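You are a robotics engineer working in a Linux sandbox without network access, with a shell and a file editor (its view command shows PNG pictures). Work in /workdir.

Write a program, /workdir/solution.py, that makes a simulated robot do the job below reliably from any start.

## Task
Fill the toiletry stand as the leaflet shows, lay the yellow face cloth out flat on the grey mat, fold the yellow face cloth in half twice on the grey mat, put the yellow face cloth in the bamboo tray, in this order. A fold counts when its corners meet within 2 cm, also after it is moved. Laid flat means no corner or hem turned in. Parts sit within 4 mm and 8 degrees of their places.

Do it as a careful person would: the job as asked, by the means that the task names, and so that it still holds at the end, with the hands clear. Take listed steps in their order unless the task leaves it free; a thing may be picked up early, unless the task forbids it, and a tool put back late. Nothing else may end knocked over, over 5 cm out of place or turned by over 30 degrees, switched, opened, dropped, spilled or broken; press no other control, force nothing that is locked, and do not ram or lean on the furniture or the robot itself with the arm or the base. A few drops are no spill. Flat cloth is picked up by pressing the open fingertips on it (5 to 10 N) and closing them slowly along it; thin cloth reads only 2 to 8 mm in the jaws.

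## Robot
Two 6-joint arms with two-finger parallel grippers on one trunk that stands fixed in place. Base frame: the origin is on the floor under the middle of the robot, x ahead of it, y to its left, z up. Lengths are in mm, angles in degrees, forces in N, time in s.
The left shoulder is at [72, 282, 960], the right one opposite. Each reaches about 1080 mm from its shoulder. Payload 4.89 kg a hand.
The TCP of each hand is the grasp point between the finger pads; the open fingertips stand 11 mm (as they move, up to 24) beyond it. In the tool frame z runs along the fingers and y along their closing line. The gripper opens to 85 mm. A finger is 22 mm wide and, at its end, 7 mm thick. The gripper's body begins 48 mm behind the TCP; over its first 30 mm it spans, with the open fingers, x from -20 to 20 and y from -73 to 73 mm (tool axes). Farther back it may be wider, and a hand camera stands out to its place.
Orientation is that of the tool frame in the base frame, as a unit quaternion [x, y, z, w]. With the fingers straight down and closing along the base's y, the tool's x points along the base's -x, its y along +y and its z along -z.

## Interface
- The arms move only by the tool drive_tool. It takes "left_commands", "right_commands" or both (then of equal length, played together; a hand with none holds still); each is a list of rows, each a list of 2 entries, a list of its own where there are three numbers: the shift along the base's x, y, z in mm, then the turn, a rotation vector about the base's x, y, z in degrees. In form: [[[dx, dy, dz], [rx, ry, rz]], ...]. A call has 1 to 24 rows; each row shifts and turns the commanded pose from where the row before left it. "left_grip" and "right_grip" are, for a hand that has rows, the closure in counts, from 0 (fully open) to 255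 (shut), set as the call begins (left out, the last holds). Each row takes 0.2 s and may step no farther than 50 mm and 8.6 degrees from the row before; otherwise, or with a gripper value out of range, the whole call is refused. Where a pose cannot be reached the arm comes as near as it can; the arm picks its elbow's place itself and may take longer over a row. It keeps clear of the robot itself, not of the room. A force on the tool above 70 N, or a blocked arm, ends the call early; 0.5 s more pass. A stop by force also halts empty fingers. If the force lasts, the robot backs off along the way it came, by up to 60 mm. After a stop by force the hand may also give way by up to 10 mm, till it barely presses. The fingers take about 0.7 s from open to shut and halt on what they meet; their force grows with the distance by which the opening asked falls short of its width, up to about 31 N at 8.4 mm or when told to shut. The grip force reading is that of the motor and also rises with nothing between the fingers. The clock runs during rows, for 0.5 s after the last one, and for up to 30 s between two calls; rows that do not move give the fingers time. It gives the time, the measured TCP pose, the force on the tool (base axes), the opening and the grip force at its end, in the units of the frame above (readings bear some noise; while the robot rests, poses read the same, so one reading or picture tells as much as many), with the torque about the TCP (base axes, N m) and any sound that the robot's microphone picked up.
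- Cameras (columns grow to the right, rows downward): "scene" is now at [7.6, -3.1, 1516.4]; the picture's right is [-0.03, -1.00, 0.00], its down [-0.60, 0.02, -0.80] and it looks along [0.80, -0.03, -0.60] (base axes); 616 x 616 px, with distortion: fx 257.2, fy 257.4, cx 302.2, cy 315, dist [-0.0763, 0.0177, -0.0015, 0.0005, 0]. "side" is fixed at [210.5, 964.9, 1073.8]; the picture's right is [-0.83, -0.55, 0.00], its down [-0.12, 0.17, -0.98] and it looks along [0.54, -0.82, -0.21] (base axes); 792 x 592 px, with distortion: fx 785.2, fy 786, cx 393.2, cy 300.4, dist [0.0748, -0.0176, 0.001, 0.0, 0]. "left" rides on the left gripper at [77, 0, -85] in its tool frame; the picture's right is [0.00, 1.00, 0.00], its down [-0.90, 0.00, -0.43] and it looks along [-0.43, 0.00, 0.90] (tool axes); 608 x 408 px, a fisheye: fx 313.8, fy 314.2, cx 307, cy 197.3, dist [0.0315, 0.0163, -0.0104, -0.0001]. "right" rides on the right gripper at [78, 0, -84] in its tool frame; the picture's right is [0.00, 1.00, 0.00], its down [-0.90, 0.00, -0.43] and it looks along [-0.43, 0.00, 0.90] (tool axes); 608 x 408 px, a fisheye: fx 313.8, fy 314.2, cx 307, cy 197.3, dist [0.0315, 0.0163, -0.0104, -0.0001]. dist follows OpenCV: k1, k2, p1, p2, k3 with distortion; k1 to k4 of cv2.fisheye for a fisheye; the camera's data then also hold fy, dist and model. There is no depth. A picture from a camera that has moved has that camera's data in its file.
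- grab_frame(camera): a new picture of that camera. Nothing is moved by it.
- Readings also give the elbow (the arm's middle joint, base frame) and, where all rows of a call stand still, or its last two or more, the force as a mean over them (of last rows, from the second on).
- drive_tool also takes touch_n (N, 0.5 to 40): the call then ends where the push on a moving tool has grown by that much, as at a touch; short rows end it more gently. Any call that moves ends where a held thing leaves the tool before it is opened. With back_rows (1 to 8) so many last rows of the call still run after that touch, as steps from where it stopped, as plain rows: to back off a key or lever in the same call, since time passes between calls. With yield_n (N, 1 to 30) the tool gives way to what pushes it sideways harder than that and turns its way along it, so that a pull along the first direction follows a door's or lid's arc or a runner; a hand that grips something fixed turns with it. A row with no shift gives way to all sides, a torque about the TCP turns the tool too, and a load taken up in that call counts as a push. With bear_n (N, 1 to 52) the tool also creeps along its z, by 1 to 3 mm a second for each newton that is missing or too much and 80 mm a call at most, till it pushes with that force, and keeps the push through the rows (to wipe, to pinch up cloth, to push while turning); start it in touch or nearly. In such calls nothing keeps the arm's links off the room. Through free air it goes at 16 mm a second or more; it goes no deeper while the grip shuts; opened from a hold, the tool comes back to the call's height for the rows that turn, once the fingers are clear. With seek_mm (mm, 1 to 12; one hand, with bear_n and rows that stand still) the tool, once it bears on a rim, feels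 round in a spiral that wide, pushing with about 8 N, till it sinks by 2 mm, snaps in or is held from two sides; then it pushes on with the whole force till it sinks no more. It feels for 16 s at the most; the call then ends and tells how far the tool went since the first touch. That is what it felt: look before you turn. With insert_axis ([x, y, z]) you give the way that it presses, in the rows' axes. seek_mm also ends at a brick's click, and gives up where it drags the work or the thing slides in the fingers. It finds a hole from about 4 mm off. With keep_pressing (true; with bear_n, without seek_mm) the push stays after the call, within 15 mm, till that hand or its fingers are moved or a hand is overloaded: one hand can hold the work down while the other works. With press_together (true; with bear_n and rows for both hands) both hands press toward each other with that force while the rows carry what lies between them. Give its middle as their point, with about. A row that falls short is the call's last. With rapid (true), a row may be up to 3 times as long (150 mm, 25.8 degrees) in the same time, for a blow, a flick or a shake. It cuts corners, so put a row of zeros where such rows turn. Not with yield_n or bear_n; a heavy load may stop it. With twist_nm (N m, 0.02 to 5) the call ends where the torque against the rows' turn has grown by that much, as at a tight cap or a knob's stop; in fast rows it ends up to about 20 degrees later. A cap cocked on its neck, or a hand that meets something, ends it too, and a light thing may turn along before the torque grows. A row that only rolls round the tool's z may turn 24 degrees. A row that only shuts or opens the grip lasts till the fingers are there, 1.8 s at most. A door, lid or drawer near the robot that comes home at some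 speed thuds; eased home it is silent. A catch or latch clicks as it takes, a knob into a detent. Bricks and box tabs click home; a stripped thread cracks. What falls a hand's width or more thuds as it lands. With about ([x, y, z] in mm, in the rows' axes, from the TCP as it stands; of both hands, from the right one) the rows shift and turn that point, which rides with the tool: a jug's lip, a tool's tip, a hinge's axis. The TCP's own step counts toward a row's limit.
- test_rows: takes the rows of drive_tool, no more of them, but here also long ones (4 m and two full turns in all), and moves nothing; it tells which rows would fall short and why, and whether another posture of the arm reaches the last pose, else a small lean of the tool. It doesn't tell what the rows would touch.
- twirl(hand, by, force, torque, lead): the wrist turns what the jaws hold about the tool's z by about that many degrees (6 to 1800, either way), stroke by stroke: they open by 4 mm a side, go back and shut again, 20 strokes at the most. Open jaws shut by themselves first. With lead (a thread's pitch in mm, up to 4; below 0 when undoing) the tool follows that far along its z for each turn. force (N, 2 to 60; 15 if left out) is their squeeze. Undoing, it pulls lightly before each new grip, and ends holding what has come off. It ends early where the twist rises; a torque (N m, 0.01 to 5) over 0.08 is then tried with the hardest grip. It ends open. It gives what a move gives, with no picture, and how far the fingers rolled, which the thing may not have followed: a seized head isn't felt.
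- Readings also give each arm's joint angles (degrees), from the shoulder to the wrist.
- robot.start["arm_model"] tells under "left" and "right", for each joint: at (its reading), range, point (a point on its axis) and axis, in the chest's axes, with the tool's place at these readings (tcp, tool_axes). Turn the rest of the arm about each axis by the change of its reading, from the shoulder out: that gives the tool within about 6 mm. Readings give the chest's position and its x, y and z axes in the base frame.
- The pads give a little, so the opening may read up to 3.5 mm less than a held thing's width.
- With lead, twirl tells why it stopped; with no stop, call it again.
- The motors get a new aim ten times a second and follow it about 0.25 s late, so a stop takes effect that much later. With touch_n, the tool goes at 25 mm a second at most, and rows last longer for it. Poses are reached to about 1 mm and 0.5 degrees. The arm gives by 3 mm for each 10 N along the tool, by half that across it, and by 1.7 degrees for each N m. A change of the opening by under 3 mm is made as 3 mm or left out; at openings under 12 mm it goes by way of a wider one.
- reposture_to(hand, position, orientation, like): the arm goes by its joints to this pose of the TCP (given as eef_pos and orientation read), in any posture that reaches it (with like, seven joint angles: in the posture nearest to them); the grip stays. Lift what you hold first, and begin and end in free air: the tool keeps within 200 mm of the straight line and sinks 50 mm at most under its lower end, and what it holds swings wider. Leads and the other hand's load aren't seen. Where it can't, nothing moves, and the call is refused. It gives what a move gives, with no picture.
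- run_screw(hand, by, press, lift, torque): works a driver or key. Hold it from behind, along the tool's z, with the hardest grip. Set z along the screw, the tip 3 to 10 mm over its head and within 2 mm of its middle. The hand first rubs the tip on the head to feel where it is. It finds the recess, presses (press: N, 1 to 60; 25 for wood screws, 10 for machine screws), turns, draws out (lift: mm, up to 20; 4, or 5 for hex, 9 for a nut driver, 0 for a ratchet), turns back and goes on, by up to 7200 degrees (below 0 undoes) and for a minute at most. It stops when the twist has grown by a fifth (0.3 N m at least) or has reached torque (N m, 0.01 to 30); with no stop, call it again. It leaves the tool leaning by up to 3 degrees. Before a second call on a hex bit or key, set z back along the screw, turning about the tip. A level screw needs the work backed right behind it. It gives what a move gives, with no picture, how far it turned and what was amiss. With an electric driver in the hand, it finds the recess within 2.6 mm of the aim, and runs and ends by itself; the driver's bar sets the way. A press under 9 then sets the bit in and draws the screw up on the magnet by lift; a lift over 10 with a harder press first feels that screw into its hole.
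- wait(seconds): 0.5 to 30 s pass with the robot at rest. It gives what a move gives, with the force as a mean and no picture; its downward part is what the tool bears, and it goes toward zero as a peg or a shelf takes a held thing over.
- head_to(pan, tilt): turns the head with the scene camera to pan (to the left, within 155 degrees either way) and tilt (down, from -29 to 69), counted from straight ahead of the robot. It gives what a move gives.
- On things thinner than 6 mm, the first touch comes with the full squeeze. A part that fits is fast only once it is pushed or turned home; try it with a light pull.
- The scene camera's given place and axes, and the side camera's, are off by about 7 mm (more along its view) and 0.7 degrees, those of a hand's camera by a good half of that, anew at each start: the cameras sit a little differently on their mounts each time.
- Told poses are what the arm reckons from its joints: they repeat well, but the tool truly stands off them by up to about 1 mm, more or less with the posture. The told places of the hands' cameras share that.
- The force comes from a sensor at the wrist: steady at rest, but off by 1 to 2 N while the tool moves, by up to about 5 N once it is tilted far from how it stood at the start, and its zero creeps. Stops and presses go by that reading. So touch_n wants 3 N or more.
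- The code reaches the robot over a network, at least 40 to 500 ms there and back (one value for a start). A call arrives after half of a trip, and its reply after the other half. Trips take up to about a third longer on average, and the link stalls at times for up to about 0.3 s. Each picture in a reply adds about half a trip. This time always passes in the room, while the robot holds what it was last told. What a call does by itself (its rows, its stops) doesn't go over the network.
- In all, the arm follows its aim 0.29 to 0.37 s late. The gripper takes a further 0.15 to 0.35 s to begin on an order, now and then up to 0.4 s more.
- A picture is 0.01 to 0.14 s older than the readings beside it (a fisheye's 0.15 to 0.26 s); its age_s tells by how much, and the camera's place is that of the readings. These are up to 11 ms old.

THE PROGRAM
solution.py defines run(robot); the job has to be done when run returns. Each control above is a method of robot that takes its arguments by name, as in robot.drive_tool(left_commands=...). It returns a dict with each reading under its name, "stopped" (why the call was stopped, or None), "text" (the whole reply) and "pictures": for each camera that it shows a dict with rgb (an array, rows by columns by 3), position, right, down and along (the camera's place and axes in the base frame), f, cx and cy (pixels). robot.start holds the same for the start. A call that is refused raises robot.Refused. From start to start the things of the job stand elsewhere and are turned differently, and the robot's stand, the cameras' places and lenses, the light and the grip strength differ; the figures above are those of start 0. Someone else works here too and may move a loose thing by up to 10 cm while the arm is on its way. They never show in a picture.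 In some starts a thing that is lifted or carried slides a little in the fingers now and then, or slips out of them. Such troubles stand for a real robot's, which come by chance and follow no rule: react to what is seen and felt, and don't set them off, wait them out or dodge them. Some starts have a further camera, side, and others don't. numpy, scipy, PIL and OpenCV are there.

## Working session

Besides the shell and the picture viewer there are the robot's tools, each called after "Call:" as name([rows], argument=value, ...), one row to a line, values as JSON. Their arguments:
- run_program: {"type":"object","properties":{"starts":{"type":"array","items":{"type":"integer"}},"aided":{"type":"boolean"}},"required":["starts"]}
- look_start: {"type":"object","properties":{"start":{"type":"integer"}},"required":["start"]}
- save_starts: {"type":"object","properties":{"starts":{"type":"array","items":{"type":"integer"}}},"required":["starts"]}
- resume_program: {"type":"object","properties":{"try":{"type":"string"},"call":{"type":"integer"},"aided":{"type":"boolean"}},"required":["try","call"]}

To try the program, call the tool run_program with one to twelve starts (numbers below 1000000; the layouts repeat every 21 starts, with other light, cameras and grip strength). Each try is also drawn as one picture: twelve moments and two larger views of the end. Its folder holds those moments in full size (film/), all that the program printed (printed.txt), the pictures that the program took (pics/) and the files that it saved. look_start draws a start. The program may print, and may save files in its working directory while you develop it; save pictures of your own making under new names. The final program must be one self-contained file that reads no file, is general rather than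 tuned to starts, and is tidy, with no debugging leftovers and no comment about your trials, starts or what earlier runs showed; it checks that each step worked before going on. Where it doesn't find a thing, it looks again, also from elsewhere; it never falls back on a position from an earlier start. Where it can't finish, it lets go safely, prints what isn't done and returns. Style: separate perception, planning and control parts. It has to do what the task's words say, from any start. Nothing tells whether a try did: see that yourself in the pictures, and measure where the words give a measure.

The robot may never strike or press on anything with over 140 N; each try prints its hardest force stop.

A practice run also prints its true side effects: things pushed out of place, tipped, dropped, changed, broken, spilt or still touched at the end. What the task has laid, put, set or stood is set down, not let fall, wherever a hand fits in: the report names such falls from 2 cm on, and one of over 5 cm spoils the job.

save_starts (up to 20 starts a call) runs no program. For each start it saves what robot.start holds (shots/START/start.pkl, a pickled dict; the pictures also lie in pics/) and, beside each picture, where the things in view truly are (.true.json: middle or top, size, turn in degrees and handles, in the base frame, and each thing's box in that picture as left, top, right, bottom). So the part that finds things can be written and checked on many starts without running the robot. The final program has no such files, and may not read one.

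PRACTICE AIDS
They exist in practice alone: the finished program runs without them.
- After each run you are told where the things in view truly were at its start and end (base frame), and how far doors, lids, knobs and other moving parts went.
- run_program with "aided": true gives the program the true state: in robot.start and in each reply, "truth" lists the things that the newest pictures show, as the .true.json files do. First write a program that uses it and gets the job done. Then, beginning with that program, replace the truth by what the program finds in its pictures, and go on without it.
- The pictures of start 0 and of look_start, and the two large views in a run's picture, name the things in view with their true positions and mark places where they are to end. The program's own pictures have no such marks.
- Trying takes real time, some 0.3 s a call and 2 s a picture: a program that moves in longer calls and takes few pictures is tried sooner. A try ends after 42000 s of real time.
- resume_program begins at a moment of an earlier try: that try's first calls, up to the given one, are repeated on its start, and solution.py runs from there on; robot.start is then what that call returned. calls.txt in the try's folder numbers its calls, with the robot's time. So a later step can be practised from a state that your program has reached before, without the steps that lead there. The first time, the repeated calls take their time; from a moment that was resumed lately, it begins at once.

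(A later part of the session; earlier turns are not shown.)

```bash
cd /workdir/dev; wc -l src/*.py; cat build.py; cat src/10_base.py src/15_things.py
```

```text
  199 src/10_base.py
  105 src/15_things.py
  240 src/20_view.py
  211 src/22_parts.py
  115 src/24_cloth.py
   13 src/26_judge.py
  101 src/30_plan_parts.py
  214 src/32_plan_cloth.py
   91 src/40_control.py
   47 src/50_job.py
  152 src/52_stand.py
  181 src/54_cloth.py
   15 src/60_run.py
 1684 total
"""build.py [final | tail.py] : concatenate the sources into solution.py"""
import sys,glob
src=''.join(open(f).read() for f in sorted(glob.glob('/workdir/dev/src/*.py')))
open('/workdir/dev/sol.py','w').write(src)
arg=sys.argv[1] if len(sys.argv)>1 else None
if arg=='lib': sys.exit()
if arg!='final':
    if arg: src+='\n\n'+open(arg).read()
    src+="\n\nimport sys; sys.path.insert(0, '/workdir/dev')\nimport spy\nrun = spy.wrap(run, globals())\n"
open('/workdir/solution.py','w').write(src)
"""Fill the toiletry stand, then spread the face cloth, fold it twice and put it in the tray.

Lengths are in mm, angles in degrees and forces in N, all in the robot's base frame.
The parts of this file: geometry, what is known of the things, perception, planning, control, the job.
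"""
from dataclasses import dataclass, replace
from functools import cached_property
from itertools import combinations, product

import cv2
import numpy as np
from scipy.ndimage import gaussian_filter1d, map_coordinates, minimum_filter1d
from scipy.optimize import least_squares
from scipy.spatial.transform import Rotation


class Trouble(Exception):
    """The job cannot go on."""


# ======================================================================================================
# Geometry
# ======================================================================================================

HANDS = ("left", "right")
SIDE = {"left": 1, "right": -1}
OTHER = {"left": "right", "right": "left"}
FINGERS_DOWN = Rotation.from_quat([0, 1, 0, 0])
UP = np.array([0.0, 0.0, 1.0])
SQUARE_NORMALS = np.array([[1, 0], [0, 1], [-1, 0], [0, -1]])
norm = np.linalg.norm


def unit(vector):
    vector = np.asarray(vector, float)
    return vector / np.maximum(norm(vector, axis=-1, keepdims=True), 1e-9)


def heading(angle):
    angle = np.radians(angle)
    return np.stack([np.cos(angle), np.sin(angle)], -1)


def bearing(vector):
    return float(np.degrees(np.arctan2(vector[1], vector[0])))


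def wrap(angle, period=360.0):
    return (angle + period / 2) % period - period / 2


def cross(a, b):
    return a[..., 0] * b[..., 1] - a[..., 1] * b[..., 0]


def left_of(vector):
    return np.stack([-vector[..., 1], vector[..., 0]], -1)


def at_height(xy, z):
    """Points of the plan, lifted to a height."""
    xy = np.asarray(xy, float)[..., :2]
    return np.concatenate([xy, np.broadcast_to(z, xy.shape[:-1])[..., None]], -1)


def tilting(lean):
    return Rotation.from_rotvec([lean[1], -lean[0], 0], degrees=True)


class Pose:
    """A hand's TCP. From fingers down and closing along y, it turns by yaw and then leans:
    the lean is a vector in the plan that says where the fingers point and by how many degrees."""

    def __init__(self, pos, yaw=0.0, lean=(0.0, 0.0)):
        self.pos, self.yaw, self.lean = np.array(pos, float), float(yaw), np.array(lean, float)

    @classmethod
    def from_reading(cls, pos, quaternion, yaw_near):
        rotation = Rotation.from_quat(quaternion)
        along = rotation.as_matrix()[:, 2]
        lean = unit(along[:2]) * np.degrees(np.arccos(np.clip(-along[2], -1, 1)))
        yaw = (tilting(lean).inv() * rotation * FINGERS_DOWN.inv()).as_rotvec(degrees=True)[2]
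        return cls(pos, yaw_near + wrap(yaw - yaw_near), lean)

    @cached_property
    def rotation(self):
        return tilting(self.lean) * Rotation.from_euler("z", self.yaw, degrees=True) * FINGERS_DOWN

    @cached_property
    def axes(self):
        return self.rotation.as_matrix()

    def to_base(self, points):
        return self.pos + np.asarray(points, float) @ self.axes.T

    def to_tool(self, points):
        return (np.asarray(points, float) - self.pos) @ self.axes

    def moved(self, shift):
        return Pose(self.pos + shift, self.yaw, self.lean)

    def up(self, rise):
        return self.moved([0, 0, rise])

    def at(self, pos):
        return Pose(pos, self.yaw, self.lean)

    def toward(self, other, share):
        return Pose(self.pos + share * (other.pos - self.pos), self.yaw + share * (other.yaw - self.yaw),
                    self.lean + share * (other.lean - self.lean))


@dataclass(frozen=True)
class Rect:
    """A level rectangle: its middle, the bearing of its length, its length and width, its height."""
    centre: np.ndarray
    yaw: float
    size: np.ndarray
    z: float

    @property
    def axes(self):
        return heading(np.array([self.yaw, self.yaw + 90]))

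    def to_base(self, local):
        return self.centre + np.asarray(local, float) @ self.axes

    def to_local(self, points):
        return (np.asarray(points, float)[..., :2] - self.centre) @ self.axes.T

    def outside_by(self, points):
        """How far points lie beyond the nearest side; negative inside."""
        return (np.abs(self.to_local(points)) - self.size / 2).max(-1)

    @property
    def corners(self):
        return self.to_base(np.array([[1, 1], [-1, 1], [-1, -1], [1, -1]]) * self.size / 2)

    def rim(self, count, share=0.9):
        """Points along the four sides, and the outward normals there."""
        run = np.linspace(-share, share, count)[:, None]
        normals = np.repeat(SQUARE_NORMALS, count, axis=0)
        points = (normals + np.tile(run, (4, 1)) * left_of(normals)) * self.size / 2
        return self.to_base(points), normals @ self.axes


def enclosing_rect(points, z, yaw_near=0.0):
    """The smallest rectangle round the points, with its first axis within 45 degrees of yaw_near."""
    centre, size, yaw = cv2.minAreaRect(np.asarray(points, np.float32))
    if abs(wrap(yaw - yaw_near, 180)) > 45:
        size = size[::-1]
    return Rect(np.array(centre), yaw_near + wrap(yaw - yaw_near, 90), np.array(size), z)


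# ------------------------------------------------------------------------------------------------------
# The arms and hands
# ------------------------------------------------------------------------------------------------------

ARM_BASE = {hand: np.array([60.0, 420.0 * SIDE[hand], 960.0]) for hand in HANDS}
TOOL_LENGTH, WRIST_OFFSET, WRIST_LINK, LONGEST_SPAN = 242.0, 134.0, 100.0, 810.0
FULL_OPENING = 85.0
YAW_RANGE = 155.0


def wrist_span(hand, pose):
    """The distance from shoulder to wrist that a pose needs."""
    along = pose.axes[:, 2]
    wrist = pose.pos - TOOL_LENGTH * along - ARM_BASE[hand]
    offset = np.degrees(np.arcsin(min(1.0, WRIST_OFFSET / norm(wrist[:2]))))
    outward = heading(bearing(wrist) + SIDE[hand] * offset)
    wrist = wrist - WRIST_LINK * unit(np.cross(along, at_height(left_of(outward), 0)))
    return float(np.hypot(wrist[:2] @ outward, wrist[2]))


def outward_from(hand, point):
    return unit(np.asarray(point)[:2] - ARM_BASE[hand][:2])


def yaw_is_possible(hand, point, yaw):
    return abs(yaw - bearing(outward_from(hand, point))) <= YAW_RANGE


def within_reach(hand, pose):
    """The pose, leaning away from the robot by as much more as the arm needs to get there."""
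    if wrist_span(hand, pose) <= LONGEST_SPAN:
        return pose
    outward, low, high = outward_from(hand, pose.pos), 0.0, 50.0
    for _ in range(9):
        middle = (low + high) / 2
        if wrist_span(hand, Pose(pose.pos, pose.yaw, pose.lean + middle * outward)) <= LONGEST_SPAN:
            high = middle
        else:
            low = middle
    return Pose(pose.pos, pose.yaw, pose.lean + high * outward)


def tip_length(opening):
    """How far the fingertips stand beyond the TCP."""
    return float(np.interp(opening, [0, 30, 50, 70, FULL_OPENING], [24, 23.5, 21, 16.5, 11]))


# ======================================================================================================
# What is known of the things
# ======================================================================================================

USUAL_TABLE_HEIGHT = 740.0   # where the survey begins; it measures the true height
MAT_THICKNESS = 3.0
STAND_SIZE, STAND_HEIGHT, HOLE_DEPTH = np.array([318.0, 72.0]), 22.0, 16.0
TRAY_SIZE, TRAY_HEIGHT, TRAY_FLOOR, TRAY_WALL = np.array([195.0, 195.0]), 26.0, 6.0, 7.0
CLOTH_SIDE, CLOTH_THICKNESS = 283.0, 5.0

# Log red/green, log blue/green and log lightness, each counted from the table's.
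COLOURS = {"table": (0.0, 0.0, -0.1), "mat": (-0.08, 0.16, -0.6), "walnut": (0.38, -0.33, -1.15),
           "bamboo": (0.16, -0.33, -0.3), "blue": (-0.35, 0.42, -1.0), "orange": (0.45, -0.65, -0.55),
           "purple": (0.24, 0.62, -0.65), "green": (-0.46, -0.40, -0.7), "white": (-0.04, 0.12, -0.15),
           "pink": (0.25, 0.17, -0.2)}
COLOUR_WEIGHTS = np.array([1, 1, 0.2])
CLOTH_YELLOWNESS = 0.48


@dataclass(frozen=True)
class Part:
    """A round part of the toiletry set."""
    name: str
    colour: str
    profile: tuple     # (height, radius) pairs of the coloured body
    hole: float        # its place along the stand, from the middle toward the mug's end
    seat: float        # how high its foot is above the table when it is in its place
    sinks: float       # how deep it then sits in its hole
    tip_height: float  # how high above its foot the fingertips take it
    cap: tuple = ()    # (height, radius) pairs of a white cap

    @property
    def radius(self):
        return max(radius for _, radius in self.profile)

    @property
    def height(self):
        return max(height for height, _ in self.profile + self.cap)


SEAT = STAND_HEIGHT - HOLE_DEPTH
BOTTLE, CAP = ((0, 14.2), (6, 15), (59, 15), (64, 13.5), (68, 10.5)), ((68, 9.6), (85, 9.6))
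MUG = Part("mug", "blue", ((0, 24.5), (6, 25.5), (75, 25.5)), 121.5, SEAT, HOLE_DEPTH, 22)
LOTION = Part("lotion bottle", "orange", BOTTLE, 59.5, SEAT, HOLE_DEPTH, 22, CAP)
SHOWER_GEL = Part("shower gel bottle", "purple", BOTTLE, 5.5, SEAT, HOLE_DEPTH, 22, CAP)
SHAMPOO = Part("shampoo bottle", "green", BOTTLE, -48.5, SEAT, HOLE_DEPTH, 22, CAP)
DISH = Part("soap dish", "white", ((0, 21), (20, 21.5), (20, 29), (33, 29)), -114.5, SEAT, HOLE_DEPTH, 19)
SOAP = Part("soap", "pink", ((0, 22), (17, 22.5), (21, 19.5)), DISH.hole, SEAT + 25.5, 7.5, 7)
LEAFLET_ORDER = (MUG, LOTION, SHOWER_GEL, SHAMPOO, DISH, SOAP)
STAND_PARTS = LEAFLET_ORDER[:-1]


@dataclass(frozen=True)
class Body:
    """A part somewhere in the room: the middle of its foot, the way its axis points, and how much of
    its height is hidden in a hole."""
    part: Part
    foot: np.ndarray
    axis: np.ndarray
    hidden: float = 0.0

    @property
    def solids(self):
        """Points on the coloured body and, if there is one, on the cap."""
        across = unit(np.cross(self.axis, [0.6, 0.8, 0.1]))
        ring = heading(np.arange(0, 360, 12)) @ [across, np.cross(self.axis, across)]
        return [np.concatenate([self.foot + max(height, self.hidden) * self.axis + radius * ring
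                                for height, radius in profile])
                for profile in (self.part.profile, self.part.cap) if profile]

    @property
    def middle(self):
        return self.foot + self.axis * self.part.height / 2

    @property
    def top(self):
        return max(solid[:, 2].max() for solid in self.solids)

    @property
    def tilt(self):
        return float(np.degrees(np.arccos(np.clip(self.axis[2], -1, 1))))

    def moved(self, shift):
        return replace(self, foot=self.foot + shift)

    def carried(self, old, new):
        """Where it is after the hand that holds it went from one pose to another."""
        return Body(self.part, new.to_base(old.to_tool(self.foot)), new.axes @ old.axes.T @ self.axis)

    def distance_to(self, points):
        along = (points - self.middle) @ self.axis
        across = norm(points - self.middle - along[:, None] * self.axis, axis=1)
        return np.hypot(np.maximum(across - self.part.radius, 0), np.maximum(np.abs(along) - self.part.height / 2, 0))


def standing(part, xy, z):
    return Body(part, at_height(xy, z), UP)


def seated(part, stand):
    """The part in its place in the stand."""
    foot = at_height(stand.to_base([part.hole, 0]), stand.z - STAND_HEIGHT + part.seat)
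    return Body(part, foot, UP, max(0.0, STAND_HEIGHT - part.seat))
```

```bash
cd /workdir/dev; cat src/40_control.py src/50_job.py src/60_run.py
```

```text
# ======================================================================================================
# Control
# ======================================================================================================

STILL = [[0, 0, 0], [0, 0, 0]]
LONGEST_CALL, LONGEST_TURN = 24, 7.0


def grip_counts(opening):
    return int(np.clip(round(255 * (1 - opening / FULL_OPENING)), 0, 255))


def rows_along(hand, start, goal, count):
    """The drive rows that take a hand to the goal in so many steps, and the pose where they end."""
    poses = [start] + [within_reach(hand, start.toward(goal, i / count)) for i in range(1, count + 1)]
    return [[(b.pos - a.pos).tolist(), (b.rotation * a.rotation.inv()).as_rotvec(degrees=True).tolist()]
            for a, b in zip(poses, poses[1:])], poses[-1]


class Arms:
    """Moves both arms and takes pictures with their cameras."""

    def __init__(self, robot):
        self.robot, self.state = robot, robot.start
        self.mount = {hand: np.zeros_like(MOUNT_SPREAD) for hand in HANDS}
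        self.white = {hand: np.ones(3) for hand in HANDS}

    def pose(self, hand):
        pos = self.state[hand + "_eef_pos"]
        return Pose.from_reading(pos, self.state[hand + "_orientation"], bearing(outward_from(hand, pos)))

    def opening(self, hand):
        return self.state[hand + "_grip_width"]

    def force(self, hand):
        return np.array(self.state[hand + "_ft_force"])

    def look(self, hand):
        picture = self.robot.grab_frame(camera=hand)["pictures"][hand]
        return View(picture, self.pose(hand), self.opening(hand), self.mount[hand], self.white[hand])

    def _drive(self, rows, openings, options):
        """Send the rows, in several calls if they are many. Gives why they were stopped, or None."""
        grips = {hand + "_grip": grip_counts(opening) for hand, opening in (openings or {}).items()}
        for first in range(0, len(next(iter(rows.values()))), LONGEST_CALL):
            commands = {hand + "_commands": rows[hand][first:first + LONGEST_CALL] for hand in rows}
            self.state = self.robot.drive_tool(**commands, **grips, **options)
            grips = {}
            if self.state["stopped"]:
                break
        return self.state["stopped"]

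    def move(self, ways, openings=None, step=45.0, settle=0, **options):
        """Take hands through their lists of poses, in time with each other.
        Gives why they did not get to the end, or None."""
        rows, last = {hand: [] for hand in ways}, {hand: self.pose(hand) for hand in ways}
        for goals in zip(*ways.values()):
            count = max(int(norm(goal.pos - last[hand].pos) / step) + 1 for hand, goal in zip(ways, goals))
            while True:
                legs = {hand: rows_along(hand, last[hand], goal, count) for hand, goal in zip(ways, goals)}
                turn = max(norm(row[1]) for leg, _ in legs.values() for row in leg)
                if turn <= LONGEST_TURN:
                    break
                count = int(count * turn / LONGEST_TURN) + 1
            for hand, (leg, end) in legs.items():
                rows[hand] += leg
                last[hand] = end
        stopped = self._drive({hand: rows[hand] + [STILL] * settle for hand in ways}, openings, options)
        if not stopped and any(norm(self.pose(hand).pos - last[hand].pos) > 12 for hand in ways):
            return "fell short"
        return stopped

    def go(self, hand, *poses, opening=None, **options):
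        return self.move({hand: poses}, None if opening is None else {hand: opening}, **options)

    def set_opening(self, hands, opening, rows=1, **options):
        return self._drive({hand: [STILL] * rows for hand in hands}, {hand: opening for hand in hands}, options)

    def bear(self, hands, force, rows=3, **options):
        return self._drive({hand: [STILL] * rows for hand in hands}, None, dict(options, bear_n=force))

    def travel(self, goals, height, opening=None):
        """Take hands to poses: straight up to a height, across, and straight down; then let them come to rest."""
        ways = {}
        for hand, goal in goals.items():
            start = self.pose(hand)
            level = height if norm(goal.pos[:2] - start.pos[:2]) > 15 or abs(goal.yaw - start.yaw) > 10 else 0
            ways[hand] = [pose.up(max(0, level - pose.pos[2])) for pose in (start, goal)] + [goal]
        return self.move(ways, None if opening is None else dict.fromkeys(goals, opening), settle=2)


# ======================================================================================================
# The job
# ======================================================================================================

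def parking_pose(hand):
    return Pose([500, 480 * SIDE[hand], USUAL_TABLE_HEIGHT + 360])


class Workplace:
    """The arms with their cameras calibrated, and the mat from which all searches start."""

    def __init__(self, arms):
        self.arms = arms
        self.mat = self._locate_mat()
        views = {hand: self._look_round_mat(hand) for hand in HANDS}
        self.mat, arms.mount = calibrate(views, self.mat)
        arms.white = {hand: table_colour(views[hand], self.mat) for hand in HANDS}
        self.table_z = self.mat.z - MAT_THICKNESS

    def above_mat(self, x, y, height, yaw=0.0, lean=(0.0, 0.0)):
        return Pose(at_height(self.mat.centre + [x, y], self.mat.z + height), yaw, lean)

    def region(self, x, y, size):
        """A piece of the table, counted from the mat's middle."""
        return Rect(self.mat.centre + [x, y], 0.0, np.array(size, float), self.table_z)

    def _locate_mat(self):
        height = USUAL_TABLE_HEIGHT + 390
        self.arms.travel({"right": parking_pose("right")}, height - 30)
        for x, y in ((660, 60), (660, 220), (660, -100), (560, 60), (760, 60)):
            self.arms.travel({"left": Pose([x, y, height], 0, (6, 0))}, height - 30, FULL_OPENING)
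            mat = find_mat(self.arms.look("left"))
            if mat:
                return mat
        raise Trouble("the grey mat is not to be seen")

    def _look_round_mat(self, hand):
        side, views = SIDE[hand], []
        for x, y, height, yaw, lean in ((-110, 10, 375, 0, 6), (-100, 0, 190, 0, 0), (-20, -50, 250, 90, 0),
                                        (-60, 60, 220, -45, 25), (0, 100, 330, -90, 0), (30, 50, 220, -150, 0)):
            pose = self.above_mat(x, side * y, height, side * yaw, lean * heading(side * yaw))
            self.arms.go(hand, pose, opening=FULL_OPENING, settle=2)
            views.append(self.arms.look(hand))
        self.arms.go(hand, self.above_mat(-180, 350 * side, 350), parking_pose(hand))
        return views


def withdraw(arms):
    """Take both hands up and back, clear of everything."""
    arms.travel({hand: parking_pose(hand) for hand in HANDS}, USUAL_TABLE_HEIGHT + 200, FULL_OPENING)


def run(robot):
    arms = Arms(robot)
    place = Workplace(arms)
    stand_job = StandJob(place)
    stand_job.run()
    ClothJob(place, stand_job.others(None), stand_job.stand).run()
    withdraw(arms)
    print("Done: the stand is filled, and the folded cloth is in the tray.")
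```

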